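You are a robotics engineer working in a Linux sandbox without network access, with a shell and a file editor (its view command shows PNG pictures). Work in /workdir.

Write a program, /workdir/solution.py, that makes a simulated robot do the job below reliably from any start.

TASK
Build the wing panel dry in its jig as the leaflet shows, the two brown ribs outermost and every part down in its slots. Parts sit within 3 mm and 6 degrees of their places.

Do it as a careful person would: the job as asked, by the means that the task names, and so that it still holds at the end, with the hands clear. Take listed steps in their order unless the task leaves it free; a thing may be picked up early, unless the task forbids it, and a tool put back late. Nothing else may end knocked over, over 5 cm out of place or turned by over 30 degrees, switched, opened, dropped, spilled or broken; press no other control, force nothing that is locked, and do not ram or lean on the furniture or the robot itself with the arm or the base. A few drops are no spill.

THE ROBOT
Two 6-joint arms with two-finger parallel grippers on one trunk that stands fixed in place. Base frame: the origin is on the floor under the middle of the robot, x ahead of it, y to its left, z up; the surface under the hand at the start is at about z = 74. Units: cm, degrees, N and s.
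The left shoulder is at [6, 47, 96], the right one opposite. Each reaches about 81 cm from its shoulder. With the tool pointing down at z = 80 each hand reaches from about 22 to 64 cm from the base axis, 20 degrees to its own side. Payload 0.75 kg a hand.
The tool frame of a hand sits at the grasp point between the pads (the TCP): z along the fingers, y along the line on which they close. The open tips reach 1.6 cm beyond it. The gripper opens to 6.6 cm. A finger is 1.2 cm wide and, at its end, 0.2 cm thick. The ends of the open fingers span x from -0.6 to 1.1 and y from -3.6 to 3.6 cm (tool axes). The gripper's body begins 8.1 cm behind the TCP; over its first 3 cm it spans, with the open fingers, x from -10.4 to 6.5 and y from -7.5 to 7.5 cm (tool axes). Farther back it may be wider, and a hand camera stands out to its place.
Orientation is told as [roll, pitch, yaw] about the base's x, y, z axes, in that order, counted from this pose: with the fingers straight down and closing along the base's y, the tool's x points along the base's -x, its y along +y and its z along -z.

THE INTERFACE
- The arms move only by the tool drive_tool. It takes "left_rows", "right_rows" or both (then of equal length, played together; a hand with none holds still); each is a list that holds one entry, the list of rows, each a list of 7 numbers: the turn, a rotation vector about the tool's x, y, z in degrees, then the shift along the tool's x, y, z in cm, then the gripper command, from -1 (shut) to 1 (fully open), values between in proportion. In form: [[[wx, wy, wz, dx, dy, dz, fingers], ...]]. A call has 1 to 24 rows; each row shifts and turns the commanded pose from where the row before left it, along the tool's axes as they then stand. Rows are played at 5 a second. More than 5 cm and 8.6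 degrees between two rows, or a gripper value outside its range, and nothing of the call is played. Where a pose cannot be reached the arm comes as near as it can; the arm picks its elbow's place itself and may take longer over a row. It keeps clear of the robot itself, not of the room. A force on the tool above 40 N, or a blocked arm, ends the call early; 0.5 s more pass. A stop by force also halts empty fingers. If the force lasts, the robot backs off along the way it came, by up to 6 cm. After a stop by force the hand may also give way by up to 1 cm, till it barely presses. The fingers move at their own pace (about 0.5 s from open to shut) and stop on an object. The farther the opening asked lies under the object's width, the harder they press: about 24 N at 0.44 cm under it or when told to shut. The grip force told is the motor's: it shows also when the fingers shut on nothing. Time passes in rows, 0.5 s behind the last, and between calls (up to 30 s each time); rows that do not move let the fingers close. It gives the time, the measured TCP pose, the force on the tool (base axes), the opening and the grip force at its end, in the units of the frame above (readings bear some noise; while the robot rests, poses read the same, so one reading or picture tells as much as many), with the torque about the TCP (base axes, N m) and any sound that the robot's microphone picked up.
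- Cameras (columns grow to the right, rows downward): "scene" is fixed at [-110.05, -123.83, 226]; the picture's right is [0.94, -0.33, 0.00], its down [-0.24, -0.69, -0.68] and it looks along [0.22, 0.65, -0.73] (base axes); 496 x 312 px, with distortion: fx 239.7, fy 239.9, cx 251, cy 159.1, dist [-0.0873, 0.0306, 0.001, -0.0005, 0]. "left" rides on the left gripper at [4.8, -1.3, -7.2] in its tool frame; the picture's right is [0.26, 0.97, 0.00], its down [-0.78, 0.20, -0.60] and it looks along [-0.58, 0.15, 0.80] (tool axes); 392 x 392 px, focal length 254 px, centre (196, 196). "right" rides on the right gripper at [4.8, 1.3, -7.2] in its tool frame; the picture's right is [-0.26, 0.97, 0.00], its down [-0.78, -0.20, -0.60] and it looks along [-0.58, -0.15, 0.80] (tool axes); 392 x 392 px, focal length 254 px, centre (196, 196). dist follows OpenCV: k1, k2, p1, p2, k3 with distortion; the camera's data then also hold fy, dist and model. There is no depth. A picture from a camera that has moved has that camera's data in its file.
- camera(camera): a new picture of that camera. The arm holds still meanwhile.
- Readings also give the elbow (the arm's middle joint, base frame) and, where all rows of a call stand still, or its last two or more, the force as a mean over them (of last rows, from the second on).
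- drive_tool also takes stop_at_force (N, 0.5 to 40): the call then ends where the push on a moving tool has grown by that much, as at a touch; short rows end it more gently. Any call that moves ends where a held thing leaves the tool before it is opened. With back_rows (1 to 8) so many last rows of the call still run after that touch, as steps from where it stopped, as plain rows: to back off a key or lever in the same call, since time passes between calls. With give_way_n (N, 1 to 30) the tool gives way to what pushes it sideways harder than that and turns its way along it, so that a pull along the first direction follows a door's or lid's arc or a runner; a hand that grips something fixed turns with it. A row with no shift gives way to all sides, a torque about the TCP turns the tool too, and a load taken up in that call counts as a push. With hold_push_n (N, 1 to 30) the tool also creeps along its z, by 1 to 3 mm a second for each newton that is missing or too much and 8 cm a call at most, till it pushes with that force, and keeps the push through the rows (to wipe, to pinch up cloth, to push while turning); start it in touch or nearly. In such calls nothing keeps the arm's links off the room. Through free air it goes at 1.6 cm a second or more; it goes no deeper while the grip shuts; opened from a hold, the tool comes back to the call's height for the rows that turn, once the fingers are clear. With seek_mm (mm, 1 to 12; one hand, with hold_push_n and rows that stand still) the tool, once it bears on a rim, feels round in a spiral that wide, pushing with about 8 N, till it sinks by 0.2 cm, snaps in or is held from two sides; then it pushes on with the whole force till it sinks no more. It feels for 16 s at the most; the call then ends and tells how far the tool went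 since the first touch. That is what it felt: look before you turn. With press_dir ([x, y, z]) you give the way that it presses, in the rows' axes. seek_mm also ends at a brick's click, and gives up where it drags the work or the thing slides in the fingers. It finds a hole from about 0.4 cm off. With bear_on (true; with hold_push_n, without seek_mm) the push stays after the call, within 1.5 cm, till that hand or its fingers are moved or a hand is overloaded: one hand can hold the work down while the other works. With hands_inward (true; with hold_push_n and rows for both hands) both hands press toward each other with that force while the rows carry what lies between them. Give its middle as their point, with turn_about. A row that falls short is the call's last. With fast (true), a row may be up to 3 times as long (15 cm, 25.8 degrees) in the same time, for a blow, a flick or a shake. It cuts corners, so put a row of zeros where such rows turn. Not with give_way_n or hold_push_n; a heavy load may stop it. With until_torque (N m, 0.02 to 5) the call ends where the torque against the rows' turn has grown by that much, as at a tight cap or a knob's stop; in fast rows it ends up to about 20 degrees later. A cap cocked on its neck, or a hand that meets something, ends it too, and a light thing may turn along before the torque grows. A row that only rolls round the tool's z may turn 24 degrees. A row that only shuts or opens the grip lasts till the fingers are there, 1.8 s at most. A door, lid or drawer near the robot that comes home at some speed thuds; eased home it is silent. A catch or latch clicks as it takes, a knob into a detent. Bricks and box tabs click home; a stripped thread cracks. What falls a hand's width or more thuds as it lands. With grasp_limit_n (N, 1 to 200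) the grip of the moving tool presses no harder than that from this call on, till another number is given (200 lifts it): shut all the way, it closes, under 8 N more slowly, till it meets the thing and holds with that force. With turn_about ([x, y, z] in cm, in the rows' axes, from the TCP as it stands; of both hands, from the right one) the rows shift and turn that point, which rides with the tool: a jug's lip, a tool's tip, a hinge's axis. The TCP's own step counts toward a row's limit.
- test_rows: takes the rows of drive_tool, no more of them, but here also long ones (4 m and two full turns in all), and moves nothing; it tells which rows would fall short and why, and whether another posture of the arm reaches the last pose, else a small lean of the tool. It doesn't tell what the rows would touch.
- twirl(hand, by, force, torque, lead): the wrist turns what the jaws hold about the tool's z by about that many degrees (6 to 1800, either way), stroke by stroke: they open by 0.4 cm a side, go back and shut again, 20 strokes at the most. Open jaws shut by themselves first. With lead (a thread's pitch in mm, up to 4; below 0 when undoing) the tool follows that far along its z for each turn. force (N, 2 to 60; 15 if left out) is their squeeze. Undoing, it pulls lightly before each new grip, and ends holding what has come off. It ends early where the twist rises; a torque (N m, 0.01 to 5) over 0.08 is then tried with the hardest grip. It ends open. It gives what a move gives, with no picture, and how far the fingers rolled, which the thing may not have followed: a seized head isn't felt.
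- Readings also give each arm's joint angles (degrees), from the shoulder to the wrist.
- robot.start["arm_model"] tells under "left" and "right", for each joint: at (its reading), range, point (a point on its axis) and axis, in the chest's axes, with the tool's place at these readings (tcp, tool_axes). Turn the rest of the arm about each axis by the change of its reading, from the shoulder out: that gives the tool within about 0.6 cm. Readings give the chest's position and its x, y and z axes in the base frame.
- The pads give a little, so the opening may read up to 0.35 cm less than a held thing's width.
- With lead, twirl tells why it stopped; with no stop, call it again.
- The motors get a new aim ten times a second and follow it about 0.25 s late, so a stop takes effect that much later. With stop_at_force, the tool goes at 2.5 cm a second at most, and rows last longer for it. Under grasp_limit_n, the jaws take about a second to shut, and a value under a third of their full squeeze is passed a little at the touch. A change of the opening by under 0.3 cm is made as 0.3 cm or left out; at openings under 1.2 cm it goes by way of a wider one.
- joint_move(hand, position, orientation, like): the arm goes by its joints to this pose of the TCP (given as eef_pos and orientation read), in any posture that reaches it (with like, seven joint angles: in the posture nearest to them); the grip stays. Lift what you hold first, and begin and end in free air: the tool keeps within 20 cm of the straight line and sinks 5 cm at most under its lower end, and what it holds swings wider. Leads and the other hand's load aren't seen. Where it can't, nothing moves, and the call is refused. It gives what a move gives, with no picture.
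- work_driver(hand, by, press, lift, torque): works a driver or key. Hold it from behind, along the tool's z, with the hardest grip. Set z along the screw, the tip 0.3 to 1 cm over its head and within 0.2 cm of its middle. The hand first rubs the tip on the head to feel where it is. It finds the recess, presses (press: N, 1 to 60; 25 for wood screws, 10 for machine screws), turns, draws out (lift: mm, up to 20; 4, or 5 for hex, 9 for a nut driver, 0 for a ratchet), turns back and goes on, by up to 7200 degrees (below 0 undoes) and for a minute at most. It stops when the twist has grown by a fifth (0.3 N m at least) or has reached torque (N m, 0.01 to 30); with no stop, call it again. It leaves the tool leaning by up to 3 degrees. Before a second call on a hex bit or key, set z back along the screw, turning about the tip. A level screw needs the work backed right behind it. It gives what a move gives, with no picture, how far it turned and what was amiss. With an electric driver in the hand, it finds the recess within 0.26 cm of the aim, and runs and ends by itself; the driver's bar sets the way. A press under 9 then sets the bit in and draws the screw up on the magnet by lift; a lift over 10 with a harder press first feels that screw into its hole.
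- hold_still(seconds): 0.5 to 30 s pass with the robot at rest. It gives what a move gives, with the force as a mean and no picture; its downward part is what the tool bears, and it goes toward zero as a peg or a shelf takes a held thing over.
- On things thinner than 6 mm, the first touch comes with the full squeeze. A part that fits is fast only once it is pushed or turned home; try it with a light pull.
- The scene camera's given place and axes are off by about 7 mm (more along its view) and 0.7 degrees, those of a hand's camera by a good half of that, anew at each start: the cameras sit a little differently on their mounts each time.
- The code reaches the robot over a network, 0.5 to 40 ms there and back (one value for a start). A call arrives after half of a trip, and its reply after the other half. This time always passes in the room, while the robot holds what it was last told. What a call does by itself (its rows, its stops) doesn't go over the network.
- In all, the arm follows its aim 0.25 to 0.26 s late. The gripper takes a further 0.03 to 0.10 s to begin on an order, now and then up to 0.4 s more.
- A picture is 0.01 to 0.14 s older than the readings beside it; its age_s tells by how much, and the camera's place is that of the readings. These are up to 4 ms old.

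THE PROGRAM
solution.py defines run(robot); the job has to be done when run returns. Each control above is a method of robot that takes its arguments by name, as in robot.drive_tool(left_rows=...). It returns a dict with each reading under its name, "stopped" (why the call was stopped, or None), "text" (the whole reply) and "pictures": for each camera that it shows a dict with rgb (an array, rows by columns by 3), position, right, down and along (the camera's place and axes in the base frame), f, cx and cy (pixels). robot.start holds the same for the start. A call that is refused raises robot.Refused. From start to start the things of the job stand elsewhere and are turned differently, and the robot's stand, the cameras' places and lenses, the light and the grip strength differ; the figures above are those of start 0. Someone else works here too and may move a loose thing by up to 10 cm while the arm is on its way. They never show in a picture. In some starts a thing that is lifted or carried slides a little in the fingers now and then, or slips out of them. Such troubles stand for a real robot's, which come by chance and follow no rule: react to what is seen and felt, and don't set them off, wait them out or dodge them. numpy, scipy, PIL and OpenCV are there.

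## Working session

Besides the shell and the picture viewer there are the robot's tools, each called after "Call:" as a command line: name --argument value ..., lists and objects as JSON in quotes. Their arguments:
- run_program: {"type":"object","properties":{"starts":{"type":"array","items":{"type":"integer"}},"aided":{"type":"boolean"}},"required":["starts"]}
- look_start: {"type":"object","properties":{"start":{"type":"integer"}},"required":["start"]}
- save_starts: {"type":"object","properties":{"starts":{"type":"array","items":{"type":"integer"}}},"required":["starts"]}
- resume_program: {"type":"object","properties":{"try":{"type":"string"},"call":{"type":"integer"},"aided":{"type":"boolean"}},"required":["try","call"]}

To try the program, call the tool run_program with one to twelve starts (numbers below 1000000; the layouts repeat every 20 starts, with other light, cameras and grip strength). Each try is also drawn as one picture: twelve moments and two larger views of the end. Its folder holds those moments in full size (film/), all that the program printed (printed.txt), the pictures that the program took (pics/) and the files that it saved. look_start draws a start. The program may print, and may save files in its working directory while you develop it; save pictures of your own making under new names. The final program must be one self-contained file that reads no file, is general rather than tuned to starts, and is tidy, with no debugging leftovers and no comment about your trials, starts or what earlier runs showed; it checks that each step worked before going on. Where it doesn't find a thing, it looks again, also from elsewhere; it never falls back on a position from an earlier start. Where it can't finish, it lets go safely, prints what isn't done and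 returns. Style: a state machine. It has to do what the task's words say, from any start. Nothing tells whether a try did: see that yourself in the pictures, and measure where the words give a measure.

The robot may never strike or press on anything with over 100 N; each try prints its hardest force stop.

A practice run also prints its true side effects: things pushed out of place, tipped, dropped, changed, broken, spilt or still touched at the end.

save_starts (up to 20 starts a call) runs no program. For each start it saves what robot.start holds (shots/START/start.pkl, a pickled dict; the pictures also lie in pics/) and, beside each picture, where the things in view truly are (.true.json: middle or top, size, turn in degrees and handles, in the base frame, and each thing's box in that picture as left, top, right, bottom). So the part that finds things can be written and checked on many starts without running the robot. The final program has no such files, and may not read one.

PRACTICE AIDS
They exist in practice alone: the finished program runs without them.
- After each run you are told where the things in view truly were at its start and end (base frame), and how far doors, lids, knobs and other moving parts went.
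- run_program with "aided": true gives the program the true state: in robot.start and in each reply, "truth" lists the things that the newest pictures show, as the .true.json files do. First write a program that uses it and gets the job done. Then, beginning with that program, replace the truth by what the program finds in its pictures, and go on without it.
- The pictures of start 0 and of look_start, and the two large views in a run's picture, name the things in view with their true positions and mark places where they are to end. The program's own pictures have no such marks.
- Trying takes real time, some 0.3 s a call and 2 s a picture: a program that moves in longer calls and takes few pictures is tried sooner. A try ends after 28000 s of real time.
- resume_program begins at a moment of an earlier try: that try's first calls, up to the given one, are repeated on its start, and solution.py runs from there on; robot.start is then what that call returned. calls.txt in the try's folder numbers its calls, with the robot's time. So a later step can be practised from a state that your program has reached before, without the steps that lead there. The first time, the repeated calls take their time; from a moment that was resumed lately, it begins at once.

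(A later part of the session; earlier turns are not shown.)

Call:
run_program --starts '[60,61,62,63,64,65,66,67,69,71]' --aided true

```text
start 60: the program ran to its end; ended at 2283 s after 1113 calls; force stops 0; side effects: none; picture: runs/019_start60/film.png
truly, at the start (base frame, cm): main spar middle [39.4, 1.3, 76.0], turned -98.0 degrees; rear spar middle [35.4, 1.9, 75.5], turned -98.0 degrees; end rib middle [63.7, 40.8, 76.1], turned -96.0 degrees; foam core rib middle [64.5, 47.7, 76.1], turned -96.0 degrees; foam core rib middle [64.1, 44.2, 76.1], turned -96.0 degrees; foam core rib middle [63.3, 37.3, 76.1], turned -96.0 degrees; foam core rib middle [62.9, 33.8, 76.1], turned -96.0 degrees; foam core rib middle [62.2, 26.8, 76.1], turned -96.0 degrees; end rib middle [62.6, 30.3, 76.1], turned -96.0 degrees; servo mount middle [43.4, 47.3, 75.5], turned -30.0 degrees; servo mount middle [39.5, 25.4, 75.5], turned -12.0 degrees; carbon tube middle [45.3, -25.9, 75.9], turned 6.0 degrees; spruce stringer middle [45.7, -29.9, 75.8], turned 6.0 degrees; leading edge strip middle [46.2, -34.6, 76.5], turned 6.0 degrees; trailing edge strip middle [63.8, -46.3, 74.6], turned 6.0 degrees; spar holder middle [37.4, 1.6, 74.8], turned -98.0 degrees
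truly, at the end (base frame, cm): main spar middle [52.2, 1.5, 77.6], turned -90.0 degrees; rear spar middle [59.7, 1.5, 77.1], turned -90.0 degrees; end rib middle [55.2, 16.5, 77.7], turned -90.0 degrees; foam core rib middle [55.2, -3.5, 77.7], turned -90.0 degrees; foam core rib middle [55.2, 11.5, 77.7], turned -90.0 degrees; foam core rib middle [55.2, -8.5, 77.7], turned -91.0 degrees; foam core rib middle [55.2, 1.5, 77.7], turned -90.0 degrees; foam core rib middle [55.2, 6.5, 77.7], turned -91.0 degrees; end rib middle [55.2, -13.5, 77.7], turned -91.0 degrees; servo mount middle [56.0, -6.0, 77.7], turned -90.0 degrees; servo mount middle [56.0, 9.0, 77.7], turned -90.0 degrees; carbon tube middle [50.1, 1.7, 78.4], turned 90.0 degrees; spruce stringer middle [57.7, 1.4, 78.2], turned 90.0 degrees; leading edge strip middle [47.6, 1.6, 77.3], turned -90.0 degrees; trailing edge strip middle [63.8, 1.4, 76.8], turned -90.0 degrees; blue mailer left front ear middle [38.0, -66.0, 74.1], turned to -0.0 degrees (shut 90.0, open 0.0)
truly, parts that move: blue mailer left front ear turns from 90 (shut) to 0 (open) degrees: -0 at the start, -0 to -0 on the way, -0 at the end; blue mailer left inner wall turns from 90 (shut) to 0 (open) degrees: 0 at the start, 0 to 0 on the way, 0 at the end; blue mailer left wall top turns from 90 (shut) to 0 (open) degrees: 0 at the start, 0 to 0 on the way, 0 at the end
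seated 15 troubles 11 the trailing edge is not where it was calls 1107 clock 2283.1 cpu 419

start 61: the program ran to its end; ended at 1794 s after 755 calls; force stops 0; side effects: none; picture: runs/019_start61/film.png
truly, at the start (base frame, cm): main spar middle [34.0, -18.0, 76.0], turned -87.0 degrees; rear spar middle [30.0, -18.3, 75.5], turned -87.0 degrees; carbon tube middle [41.7, -43.5, 75.9], turned 6.0 degrees; spruce stringer middle [42.1, -47.5, 75.8], turned 6.0 degrees; leading edge strip middle [47.2, -66.6, 75.1], turned -176.0 degrees; trailing edge strip middle [43.2, -58.4, 76.0], turned 6.0 degrees; spar holder middle [32.0, -18.1, 74.8], turned -87.0 degrees; strip holder middle [42.5, -51.7, 75.0], turned -84.0 degrees; wing panel leaflet middle [75.7, -28.4, 87.3], turned -86.0 degrees
truly, at the end (base frame, cm): main spar middle [47.2, -18.5, 77.6], turned 90.0 degrees; rear spar middle [54.7, -18.5, 77.1], turned 90.0 degrees; end rib middle [50.2, -33.5, 77.7], turned -90.0 degrees; foam core rib middle [50.2, -23.4, 77.7], turned -90.0 degrees; foam core rib middle [50.2, -28.5, 77.7], turned -90.0 degrees; foam core rib middle [50.2, -18.5, 77.7], turned -90.0 degrees; foam core rib middle [50.2, -13.5, 77.7], turned -90.0 degrees; foam core rib middle [50.2, -8.5, 77.7], turned -90.0 degrees; end rib middle [50.2, -3.5, 77.7], turned -90.0 degrees; servo mount middle [51.1, -25.8, 77.7], turned -90.0 degrees; servo mount middle [37.2, -10.7, 75.1], turned 6.0 degrees; carbon tube middle [41.7, -43.5, 75.9], turned 6.0 degrees; spruce stringer middle [42.1, -47.5, 75.8], turned 6.0 degrees; leading edge strip middle [47.2, -66.6, 75.1], turned -176.0 degrees; trailing edge strip middle [43.2, -58.4, 76.0], turned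 6.0 degrees; strip holder middle [42.5, -51.7, 75.0], turned -84.0 degrees
truly, parts that move: blue mailer left inner wall turns from 90 (shut) to 0 (open) degrees: 0 at the start, 0 to 0 on the way, 0 at the end; blue mailer left outer wall turns from 90 (shut) to 0 (open) degrees: -0 at the start, -0 to -0 on the way, -0 at the end; blue mailer left front ear turns from 90 (shut) to 0 (open) degrees: -0 at the start, -0 to -0 on the way, -0 at the end; blue mailer left back ear turns from 90 (shut) to 0 (open) degrees: 0 at the start, 0 to 0 on the way, 0 at the end; blue mailer left wall top turns from 90 (shut) to 0 (open) degrees: 0 at the start, 0 to 0 on the way, 0 at the end; blue mailer left lid wing turns from 90 (shut) to 0 (open) degrees: 0 at the start, 0 to 0 on the way, 0 at the end; blue mailer back wall turns from 90 (shut) to 0 (open) degrees: -0 at the start, -0 to -0 on the way, -0 at the end
seated 10 troubles 21 the servo mount is not where it was calls 747 clock 1793.8 cpu 544

start 62: the program ran to its end; ended at 1457 s after 727 calls; force stops 0; side effects: none; picture: runs/019_start62/film.png
truly, at the start (base frame, cm): main spar middle [34.7, 4.9, 76.0], turned -87.0 degrees; rear spar middle [30.7, 4.7, 75.5], turned -87.0 degrees; end rib middle [50.0, 32.7, 76.1], turned -87.0 degrees; foam core rib middle [49.6, 39.7, 76.1], turned -87.0 degrees; foam core rib middle [49.8, 36.2, 76.1], turned -87.0 degrees; foam core rib middle [50.2, 29.2, 76.1], turned -87.0 degrees; foam core rib middle [50.4, 25.7, 76.1], turned -87.0 degrees; foam core rib middle [50.8, 18.7, 76.1], turned -87.0 degrees; end rib middle [50.6, 22.2, 76.1], turned -87.0 degrees; servo mount middle [33.8, 32.5, 75.5], turned -20.0 degrees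; servo mount middle [36.3, 42.0, 75.5], turned -17.0 degrees; carbon tube middle [48.4, -27.3, 75.9], turned 2.0 degrees; spruce stringer middle [48.6, -31.2, 75.8], turned 2.0 degrees; leading edge strip middle [48.7, -36.0, 76.5], turned 2.0 degrees; trailing edge strip middle [56.1, -49.3, 74.6], turned -1.0 degrees; spar holder middle [32.7, 4.8, 74.8], turned -87.0 degrees
truly, at the end (base frame, cm): main spar middle [47.2, -3.5, 77.6], turned -90.0 degrees; rear spar middle [54.7, -3.5, 77.1], turned -90.0 degrees; end rib middle [50.2, -18.5, 77.7], turned -90.0 degrees; foam core rib middle [50.2, -13.4, 77.7], turned -91.0 degrees; foam core rib middle [50.2, -8.4, 77.7], turned -90.0 degrees; foam core rib middle [50.2, -3.4, 77.7], turned -90.0 degrees; foam core rib middle [50.2, 6.6, 77.7], turned -90.0 degrees; foam core rib middle [50.2, 1.5, 77.7], turned -90.0 degrees; end rib middle [50.2, 11.6, 77.7], turned -90.0 degrees; servo mount middle [51.0, 4.0, 77.7], turned -90.0 degrees; servo mount middle [51.0, -10.9, 77.7], turned -90.0 degrees; carbon tube middle [45.1, -3.6, 78.4], turned -90.0 degrees; spruce stringer middle [52.7, -3.5, 78.2], turned -90.0 degrees; leading edge strip middle [42.6, -3.5, 77.3], turned -90.0 degrees; trailing edge strip middle [58.8, -3.6, 76.8], turned -90.0 degrees; blue mailer left inner wall middle [41.7, -63.1, 74.1], turned to 0.0 degrees (shut 90.0, open 0.0)
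truly, parts that move: blue mailer left inner wall turns from 90 (shut) to 0 (open) degrees: 0 at the start, 0 to 0 on the way, 0 at the end; blue mailer left front ear turns from 90 (shut) to 0 (open) degrees: -0 at the start, -0 to -0 on the way, -0 at the end; blue mailer left wall top turns from 90 (shut) to 0 (open) degrees: 0 at the start, 0 to 0 on the way, 0 at the end; blue mailer left outer wall turns from 90 (shut) to 0 (open) degrees: -0 at the start, -0 to -0 on the way, -0 at the end
seated 15 troubles 2 the main spar is not where it was calls 725 clock 1457.1 cpu 249

start 63: the program ran to its end; ended at 709 s after 184 calls; force stops 0; side effects: none; picture: runs/019_start63/film.png
truly, at the start (base frame, cm): main spar middle [42.8, -9.7, 76.0], turned -88.0 degrees; rear spar middle [38.8, -9.9, 75.5], turned -88.0 degrees; end rib middle [56.6, 26.3, 76.1], turned -83.0 degrees; foam core rib middle [55.7, 33.2, 76.1], turned -83.0 degrees; foam core rib middle [56.1, 29.7, 76.1], turned -83.0 degrees; foam core rib middle [57.0, 22.8, 76.1], turned -83.0 degrees; foam core rib middle [57.4, 19.3, 76.1], turned -83.0 degrees; foam core rib middle [58.3, 12.4, 76.1], turned -83.0 degrees; end rib middle [57.8, 15.8, 76.1], turned -83.0 degrees; servo mount middle [40.9, 16.7, 75.5], turned 92.0 degrees; servo mount middle [37.6, 24.9, 75.5], turned 96.0 degrees; carbon tube middle [53.0, -38.5, 75.9], turned -8.0 degrees; spruce stringer middle [52.5, -42.5, 75.8], turned -8.0 degrees; leading edge strip middle [51.9, -47.2, 76.5], turned -8.0 degrees; trailing edge strip middle [56.0, -57.9, 75.8], turned -156.0 degrees; spar holder middle [40.8, -9.8, 74.8], turned -88.0 degrees
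truly, at the end (base frame, cm): main spar middle [52.2, -13.5, 77.6], turned -90.0 degrees; rear spar middle [57.9, -12.5, 76.1], turned -90.0 degrees; end rib middle [56.6, 26.3, 76.1], turned -83.0 degrees; foam core rib middle [55.7, 33.2, 76.1], turned -83.0 degrees; foam core rib middle [56.1, 29.7, 76.1], turned -83.0 degrees; foam core rib middle [57.0, 22.8, 76.1], turned -83.0 degrees; foam core rib middle [57.4, 19.3, 76.1], turned -83.0 degrees; foam core rib middle [58.3, 12.4, 76.1], turned -83.0 degrees; end rib middle [57.8, 15.8, 76.1], turned -83.0 degrees; carbon tube middle [53.0, -38.5, 75.9], turned -8.0 degrees; spruce stringer middle [52.5, -42.5, 75.8], turned -8.0 degrees; leading edge strip middle [51.9, -47.2, 76.5], turned -8.0 degrees; trailing edge strip middle [56.0, -57.9, 75.8], turned -156.0 degrees; strip holder middle [51.9, -46.7, 75.0], turned -98.0 degrees; blue mailer left inner wall middle [46.7, -73.1, 74.1], turned to 0.0 degrees (shut 90.0, open 0.0); blue mailer left wall top middle [46.7, -76.5, 74.1], turned to 0.0 degrees (shut 90.0, open 0.0)
truly, parts that move: blue mailer left inner wall turns from 90 (shut) to 0 (open) degrees: 0 at the start, 0 to 0 on the way, 0 at the end; blue mailer left wall top turns from 90 (shut) to 0 (open) degrees: 0 at the start, 0 to 0 on the way, 0 at the end
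seated 1 troubles 13 the rear spar is not where it was calls 182 clock 708.8 cpu 521

start 64: the program ran to its end; ended at 634 s after 266 calls; force stops 0; side effects: none; picture: runs/019_start64/film.png
truly, at the start (base frame, cm): main spar middle [36.1, -7.8, 76.0], turned -85.0 degrees; rear spar middle [32.1, -8.2, 75.5], turned -85.0 degrees; end rib middle [55.1, 34.3, 76.1], turned -90.0 degrees; foam core rib middle [55.1, 41.3, 76.1], turned -90.0 degrees; foam core rib middle [55.1, 37.8, 76.1], turned -90.0 degrees; foam core rib middle [55.1, 30.8, 76.1], turned -90.0 degrees; foam core rib middle [55.2, 27.3, 76.1], turned -90.0 degrees; foam core rib middle [55.2, 20.3, 76.1], turned -90.0 degrees; end rib middle [55.2, 23.8, 76.1], turned -90.0 degrees; servo mount middle [33.6, 40.2, 75.5], turned 38.0 degrees; servo mount middle [37.8, 26.7, 75.5], turned -103.0 degrees; carbon tube middle [43.1, -29.6, 75.9], turned 1.0 degrees; spruce stringer middle [43.2, -33.6, 75.8], turned 1.0 degrees; leading edge strip middle [43.2, -38.3, 76.5], turned 1.0 degrees; trailing edge strip middle [52.0, -44.7, 76.0], turned -179.0 degrees; spar holder middle [34.1, -8.0, 74.8], turned -85.0 degrees
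truly, at the end (base frame, cm): main spar middle [47.2, -3.5, 77.6], turned -90.0 degrees; rear spar middle [54.7, -3.5, 77.1], turned -90.0 degrees; end rib middle [55.2, 32.0, 76.1], turned -90.0 degrees; foam core rib middle [55.1, 41.3, 76.1], turned -90.0 degrees; foam core rib middle [55.1, 37.8, 76.1], turned -90.0 degrees; foam core rib middle [55.1, 30.8, 76.1], turned -90.0 degrees; foam core rib middle [55.2, 27.3, 76.1], turned -90.0 degrees; foam core rib middle [55.2, 20.3, 76.1], turned -90.0 degrees; end rib middle [50.2, 11.4, 77.7], turned -90.0 degrees; servo mount middle [33.6, 40.2, 75.5], turned 38.0 degrees; servo mount middle [37.8, 26.7, 75.5], turned -103.0 degrees; carbon tube middle [43.1, -29.6, 75.9], turned 1.0 degrees; spruce stringer middle [43.2, -33.6, 75.8], turned 1.0 degrees; leading edge strip middle [43.2, -38.3, 76.5], turned 1.0 degrees; trailing edge strip middle [52.0, -44.7, 76.0], turned -179.0 degrees; blue mailer left inner wall middle [41.7, -63.1, 74.1], turned to 0.0 degrees (shut 90.0, open 0.0)
truly, parts that move: blue mailer left inner wall turns from 90 (shut) to 0 (open) degrees: 0 at the start, 0 to 0 on the way, 0 at the end; blue mailer left front ear turns from 90 (shut) to 0 (open) degrees: -0 at the start, -0 to -0 on the way, -0 at the end; blue mailer left outer wall turns from 90 (shut) to 0 (open) degrees: -0 at the start, -0 to -0 on the way, -0 at the end; blue mailer left back ear turns from 90 (shut) to 0 (open) degrees: 0 at the start, 0 to 0 on the way, 0 at the end; blue mailer left lid wing turns from 90 (shut) to 0 (open) degrees: 0 at the start, 0 to 0 on the way, 0 at the end; blue mailer left wall top turns from 90 (shut) to 0 (open) degrees: 0 at the start, 0 to 0 on the way, 0 at the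 end; blue mailer front wall turns from 90 (shut) to 0 (open) degrees: 0 at the start, 0 to 0 on the way, 0 at the end
seated 3 troubles 15 the end rib is not where it was calls 264 clock 633.9 cpu 203

start 65: the program ran to its end; ended at 1705 s after 862 calls; force stops 0; side effects: none; picture: runs/019_start65/film.png
truly, at the start (base frame, cm): main spar middle [35.0, -7.9, 76.0], turned -87.0 degrees; rear spar middle [31.0, -8.1, 75.5], turned -87.0 degrees; end rib middle [54.0, 33.0, 76.1], turned -98.0 degrees; foam core rib middle [55.0, 39.9, 76.1], turned -98.0 degrees; foam core rib middle [54.5, 36.4, 76.1], turned -98.0 degrees; foam core rib middle [53.5, 29.5, 76.1], turned -98.0 degrees; foam core rib middle [53.0, 26.1, 76.1], turned -98.0 degrees; foam core rib middle [52.0, 19.1, 76.1], turned -98.0 degrees; end rib middle [52.5, 22.6, 76.1], turned -98.0 degrees; servo mount middle [33.5, 27.0, 75.5], turned 80.0 degrees; servo mount middle [40.2, 37.5, 75.5], turned -90.0 degrees; carbon tube middle [42.3, -30.1, 75.9], turned 1.0 degrees; spruce stringer middle [42.4, -34.1, 75.8], turned 1.0 degrees; leading edge strip middle [42.5, -38.8, 76.5], turned 1.0 degrees; trailing edge strip middle [51.6, -48.3, 76.0], turned -153.0 degrees; rib holder middle [53.5, 29.5, 74.7], turned -98.0 degrees
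truly, at the end (base frame, cm): main spar middle [47.2, -3.5, 77.6], turned -90.0 degrees; rear spar middle [54.7, -3.5, 77.1], turned -90.0 degrees; end rib middle [50.2, 11.6, 77.7], turned -90.0 degrees; foam core rib middle [50.2, -8.4, 77.7], turned -90.0 degrees; foam core rib middle [50.2, -3.4, 77.7], turned -90.0 degrees; foam core rib middle [50.2, -13.5, 77.7], turned -90.0 degrees; foam core rib middle [50.2, 1.6, 77.7], turned -90.0 degrees; foam core rib middle [50.2, 6.6, 77.7], turned -90.0 degrees; end rib middle [50.2, -18.4, 77.7], turned -90.0 degrees; servo mount middle [51.0, 4.0, 77.7], turned -90.0 degrees; servo mount middle [51.0, -11.0, 77.7], turned -90.0 degrees; carbon tube middle [45.1, -3.4, 78.4], turned -90.0 degrees; spruce stringer middle [52.7, -3.5, 78.2], turned -90.0 degrees; leading edge strip middle [42.6, -3.5, 77.3], turned -90.0 degrees; trailing edge strip middle [58.8, -3.5, 76.8], turned -90.0 degrees; blue mailer left inner wall middle [41.7, -63.1, 74.1], turned to 0.0 degrees (shut 90.0, open 0.0)
truly, parts that move: blue mailer left inner wall turns from 90 (shut) to 0 (open) degrees: 0 at the start, 0 to 0 on the way, 0 at the end
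seated 15 troubles 6 the servo mount is not where it was calls 856 clock 1704.5 cpu 335

start 66: the program ran to its end; ended at 1820 s after 882 calls; force stops 0; side effects: none; picture: runs/019_start66/film.png
truly, at the start (base frame, cm): main spar middle [38.3, -15.7, 76.0], turned -90.0 degrees; rear spar middle [29.5, -17.7, 74.9], turned 89.0 degrees; end rib middle [57.3, 17.9, 76.1], turned -88.0 degrees; foam core rib middle [57.0, 24.9, 76.1], turned -88.0 degrees; foam core rib middle [57.2, 21.4, 76.1], turned -88.0 degrees; foam core rib middle [57.5, 14.4, 76.1], turned -88.0 degrees; foam core rib middle [57.6, 10.9, 76.1], turned -88.0 degrees; foam core rib middle [57.9, 3.9, 76.1], turned -88.0 degrees; end rib middle [57.7, 7.4, 76.1], turned -88.0 degrees; servo mount middle [35.8, 11.3, 75.5], turned -159.0 degrees; servo mount middle [42.5, 23.6, 75.5], turned -140.0 degrees; carbon tube middle [41.2, -42.3, 75.9], turned 11.0 degrees; spruce stringer middle [42.0, -46.2, 75.8], turned 11.0 degrees; leading edge strip middle [42.9, -50.8, 76.5], turned 11.0 degrees; trailing edge strip middle [63.5, -62.7, 74.6], turned -173.0 degrees; spar holder middle [36.3, -15.7, 74.8], turned -90.0 degrees
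truly, at the end (base frame, cm): main spar middle [47.2, -18.5, 77.6], turned -90.0 degrees; rear spar middle [54.7, -18.5, 77.1], turned -90.0 degrees; end rib middle [50.3, -33.5, 77.7], turned -90.0 degrees; foam core rib middle [50.3, -28.5, 77.7], turned -90.0 degrees; foam core rib middle [50.3, -23.5, 77.7], turned -90.0 degrees; foam core rib middle [50.3, -18.5, 77.7], turned -90.0 degrees; foam core rib middle [50.3, -13.5, 77.7], turned -90.0 degrees; foam core rib middle [50.3, -8.5, 77.7], turned -90.0 degrees; end rib middle [50.3, -3.5, 77.7], turned -90.0 degrees; servo mount middle [50.9, -11.1, 77.7], turned -90.0 degrees; servo mount middle [51.0, -26.0, 77.7], turned -90.0 degrees; carbon tube middle [45.2, -18.5, 78.4], turned -90.0 degrees; spruce stringer middle [52.8, -18.5, 78.2], turned -90.0 degrees; leading edge strip middle [42.6, -18.4, 77.3], turned -90.0 degrees; trailing edge strip middle [58.9, -18.4, 76.8], turned -90.0 degrees; strip holder middle [42.8, -50.3, 75.0], turned -79.0 degrees
truly, parts that move: blue mailer left inner wall turns from 90 (shut) to 0 (open) degrees: 0 at the start, 0 to 0 on the way, 0 at the end; blue mailer left wall top turns from 90 (shut) to 0 (open) degrees: 0 at the start, 0 to 0 on the way, 0 at the end; blue mailer left lid wing turns from 90 (shut) to 0 (open) degrees: 0 at the start, 0 to 0 on the way, 0 at the end; blue mailer left front ear turns from 90 (shut) to 0 (open) degrees: -0 at the start, -0 to -0 on the way, -0 at the end; blue mailer left outer wall turns from 90 (shut) to 0 (open) degrees: -0 at the start, -0 to -0 on the way, -0 at the end
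seated 15 troubles 6 the servo mount is not where it was calls 876 clock 1820.3 cpu 349

start 67: the program ran to its end; ended at 1518 s after 776 calls; force stops 0; side effects: none; picture: runs/019_start67/film.png
truly, at the start (base frame, cm): main spar middle [33.2, -8.0, 76.0], turned -90.0 degrees; rear spar middle [29.2, -8.0, 75.5], turned -90.0 degrees; end rib middle [54.6, 36.9, 76.1], turned -86.0 degrees; foam core rib middle [54.1, 43.9, 76.1], turned -86.0 degrees; foam core rib middle [54.3, 40.4, 76.1], turned -86.0 degrees; foam core rib middle [54.9, 33.4, 76.1], turned -86.0 degrees; foam core rib middle [55.1, 29.9, 76.1], turned -86.0 degrees; foam core rib middle [55.7, 23.0, 76.1], turned -86.0 degrees; end rib middle [55.4, 26.5, 76.1], turned -86.0 degrees; servo mount middle [32.3, 15.7, 75.5], turned -84.0 degrees; servo mount middle [40.7, 32.8, 75.5], turned 119.0 degrees; carbon tube middle [46.7, -28.8, 75.9], turned 0.0 degrees; spruce stringer middle [46.7, -32.8, 75.8], turned 0.0 degrees; leading edge strip middle [45.5, -50.1, 75.1], turned 179.0 degrees; trailing edge strip middle [46.7, -43.8, 76.0], turned 0.0 degrees; spar holder middle [31.2, -8.0, 74.8], turned -90.0 degrees
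truly, at the end (base frame, cm): main spar middle [47.2, -3.5, 77.6], turned -90.0 degrees; rear spar middle [54.7, -3.5, 77.1], turned -90.0 degrees; end rib middle [50.2, 11.5, 77.7], turned -90.0 degrees; foam core rib middle [50.2, -8.5, 77.7], turned -90.0 degrees; foam core rib middle [50.2, -13.5, 77.7], turned -90.0 degrees; foam core rib middle [50.2, -3.5, 77.7], turned -90.0 degrees; foam core rib middle [50.2, 6.5, 77.7], turned -90.0 degrees; foam core rib middle [50.2, 1.5, 77.7], turned -90.0 degrees; end rib middle [50.2, -18.5, 77.7], turned -90.0 degrees; servo mount middle [51.0, -10.9, 77.7], turned -90.0 degrees; servo mount middle [51.0, 3.9, 77.7], turned -90.0 degrees; carbon tube middle [45.1, -3.4, 78.4], turned 90.0 degrees; spruce stringer middle [52.7, -3.5, 78.2], turned 90.0 degrees; leading edge strip middle [42.6, -3.5, 77.3], turned -90.0 degrees; trailing edge strip middle [58.9, -3.6, 76.8], turned -90.0 degrees; blue mailer left inner wall middle [41.7, -63.1, 74.1], turned to 0.0 degrees (shut 90.0, open 0.0)
truly, parts that move: blue mailer left inner wall turns from 90 (shut) to 0 (open) degrees: 0 at the start, 0 to 0 on the way, 0 at the end; blue mailer left front ear turns from 90 (shut) to 0 (open) degrees: -0 at the start, -0 to -0 on the way, -0 at the end
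seated 15 troubles 5 the carbon tube is not where it was calls 772 clock 1517.6 cpu 254

start 69: the program ran to its end; ended at 1675 s after 839 calls; force stops 0; side effects: none; picture: runs/019_start69/film.png
truly, at the start (base frame, cm): main spar middle [32.3, -2.0, 76.0], turned -91.0 degrees; rear spar middle [30.4, 5.7, 75.5], turned -91.0 degrees; end rib middle [62.0, 36.8, 76.1], turned -90.0 degrees; foam core rib middle [62.0, 43.8, 76.1], turned -90.0 degrees; foam core rib middle [62.0, 40.3, 76.1], turned -90.0 degrees; foam core rib middle [62.0, 33.3, 76.1], turned -90.0 degrees; foam core rib middle [62.0, 29.8, 76.1], turned -90.0 degrees; foam core rib middle [62.1, 22.8, 76.1], turned -90.0 degrees; end rib middle [62.1, 26.3, 76.1], turned -90.0 degrees; servo mount middle [40.8, 39.1, 75.5], turned -78.0 degrees; servo mount middle [41.5, 20.7, 75.5], turned -51.0 degrees; carbon tube middle [49.6, -29.5, 75.9], turned -20.0 degrees; spruce stringer middle [48.2, -33.2, 75.8], turned -20.0 degrees; leading edge strip middle [46.6, -37.6, 76.5], turned -20.0 degrees; trailing edge strip middle [44.4, -43.5, 76.0], turned -20.0 degrees; spar holder middle [30.3, -1.9, 74.8], turned -91.0 degrees
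truly, at the end (base frame, cm): main spar middle [47.2, -3.5, 77.6], turned -90.0 degrees; rear spar middle [54.7, -3.5, 77.1], turned -90.0 degrees; end rib middle [50.1, 11.5, 77.7], turned -90.0 degrees; foam core rib middle [50.2, -13.5, 77.7], turned -90.0 degrees; foam core rib middle [50.2, -8.5, 77.7], turned -90.0 degrees; foam core rib middle [50.2, 1.5, 77.7], turned -90.0 degrees; foam core rib middle [50.2, 6.5, 77.7], turned -90.0 degrees; foam core rib middle [50.2, -3.5, 77.7], turned -90.0 degrees; end rib middle [50.2, -18.5, 77.7], turned -90.0 degrees; servo mount middle [51.0, -11.0, 77.7], turned -90.0 degrees; servo mount middle [51.0, 4.0, 77.7], turned -90.0 degrees; carbon tube middle [45.1, -3.4, 78.4], turned 90.0 degrees; spruce stringer middle [52.7, -3.6, 78.2], turned 90.0 degrees; leading edge strip middle [42.6, -3.4, 77.3], turned -90.0 degrees; trailing edge strip middle [58.8, -3.5, 76.8], turned -90.0 degrees; blue mailer left inner wall middle [41.7, -63.1, 74.1], turned to 0.0 degrees (shut 90.0, open 0.0)
truly, parts that move: blue mailer left inner wall turns from 90 (shut) to 0 (open) degrees: 0 at the start, 0 to 0 on the way, 0 at the end; blue mailer left outer wall turns from 90 (shut) to 0 (open) degrees: -0 at the start, -0 to -0 on the way, -0 at the end
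seated 15 troubles 5 the leading edge is not where it was calls 835 clock 1674.6 cpu 328

start 71: the program ran to its end; ended at 1056 s after 356 calls; force stops 0; side effects: none; picture: runs/019_start71/film.png
truly, at the start (base frame, cm): main spar middle [33.0, -9.0, 76.0], turned -89.0 degrees; rear spar middle [29.0, -9.1, 75.5], turned -89.0 degrees; servo mount middle [43.8, 12.2, 75.5], turned 109.0 degrees; servo mount middle [34.4, 24.9, 75.5], turned -12.0 degrees; carbon tube middle [44.8, -35.7, 75.9], turned 1.0 degrees; spruce stringer middle [44.8, -39.7, 75.8], turned 1.0 degrees; leading edge strip middle [44.9, -44.4, 76.5], turned 1.0 degrees; trailing edge strip middle [53.1, -57.1, 74.6], turned 0.0 degrees; spar holder middle [31.0, -9.1, 74.8], turned -89.0 degrees
truly, at the end (base frame, cm): main spar middle [47.2, -13.5, 77.6], turned -90.0 degrees; rear spar middle [54.7, -13.5, 77.1], turned 90.0 degrees; end rib middle [50.2, 1.5, 77.7], turned -90.0 degrees; foam core rib middle [62.2, 33.2, 76.1], turned -86.0 degrees; foam core rib middle [62.4, 29.7, 76.1], turned -86.0 degrees; foam core rib middle [62.9, 22.8, 76.1], turned -86.0 degrees; foam core rib middle [63.2, 19.3, 76.1], turned -86.0 degrees; foam core rib middle [63.7, 12.3, 76.1], turned -86.0 degrees; end rib middle [44.6, 8.3, 74.3], turned 23.0 degrees; servo mount middle [43.8, 12.2, 75.5], turned 109.0 degrees; servo mount middle [34.4, 24.9, 75.5], turned -12.0 degrees; carbon tube middle [44.8, -35.7, 75.9], turned 1.0 degrees; spruce stringer middle [44.8, -39.7, 75.8], turned 1.0 degrees; leading edge strip middle [44.9, -44.4, 76.5], turned 1.0 degrees; trailing edge strip middle [53.1, -57.1, 74.6], turned 0.0 degrees; strip holder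 middle [44.9, -43.9, 75.0], turned -89.0 degrees
truly, parts that move: blue mailer left inner wall turns from 90 (shut) to 0 (open) degrees: 0 at the start, 0 to 0 on the way, 0 at the end; blue mailer front wall turns from 90 (shut) to 0 (open) degrees: 0 at the start, 0 to 0 on the way, 0 at the end; blue mailer lid turns from 90 (shut) to 0 (open) degrees: -0 at the start, -0 to -0 on the way, -0 at the end
seated 3 troubles 13 the end rib is not where it was calls 356 clock 1055.9 cpu 384
```

```bash
cd /workdir && ls && wc -l src/* && ls runs | tail -30
```

```text
__pycache__
dev
explib.py
explib2.py
kin.py
mk
pics
plan1.py
plan2.py
plan3.py
runs
shots
solution.py
src
start0
tmp
tools.py
   227 src/10_frames.py
   266 src/20_shapes.py
   405 src/30_vision.py
   158 src/40_arms.py
   139 src/50_room.py
   288 src/60_bench.py
   266 src/70_plan.py
   550 src/90_builder.py
  2299 total
015_start7
016_start20
016_start24
016_start26
016_start28
016_start32
016_start37
017_start32
018_start40
018_start41
018_start43
018_start44
018_start46
018_start48
018_start50
018_start52
018_start53
018_start55
018_start57
018_start59
019_start60
019_start61
019_start62
019_start63
019_start64
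019_start65
019_start66
019_start67
019_start69
019_start71
```

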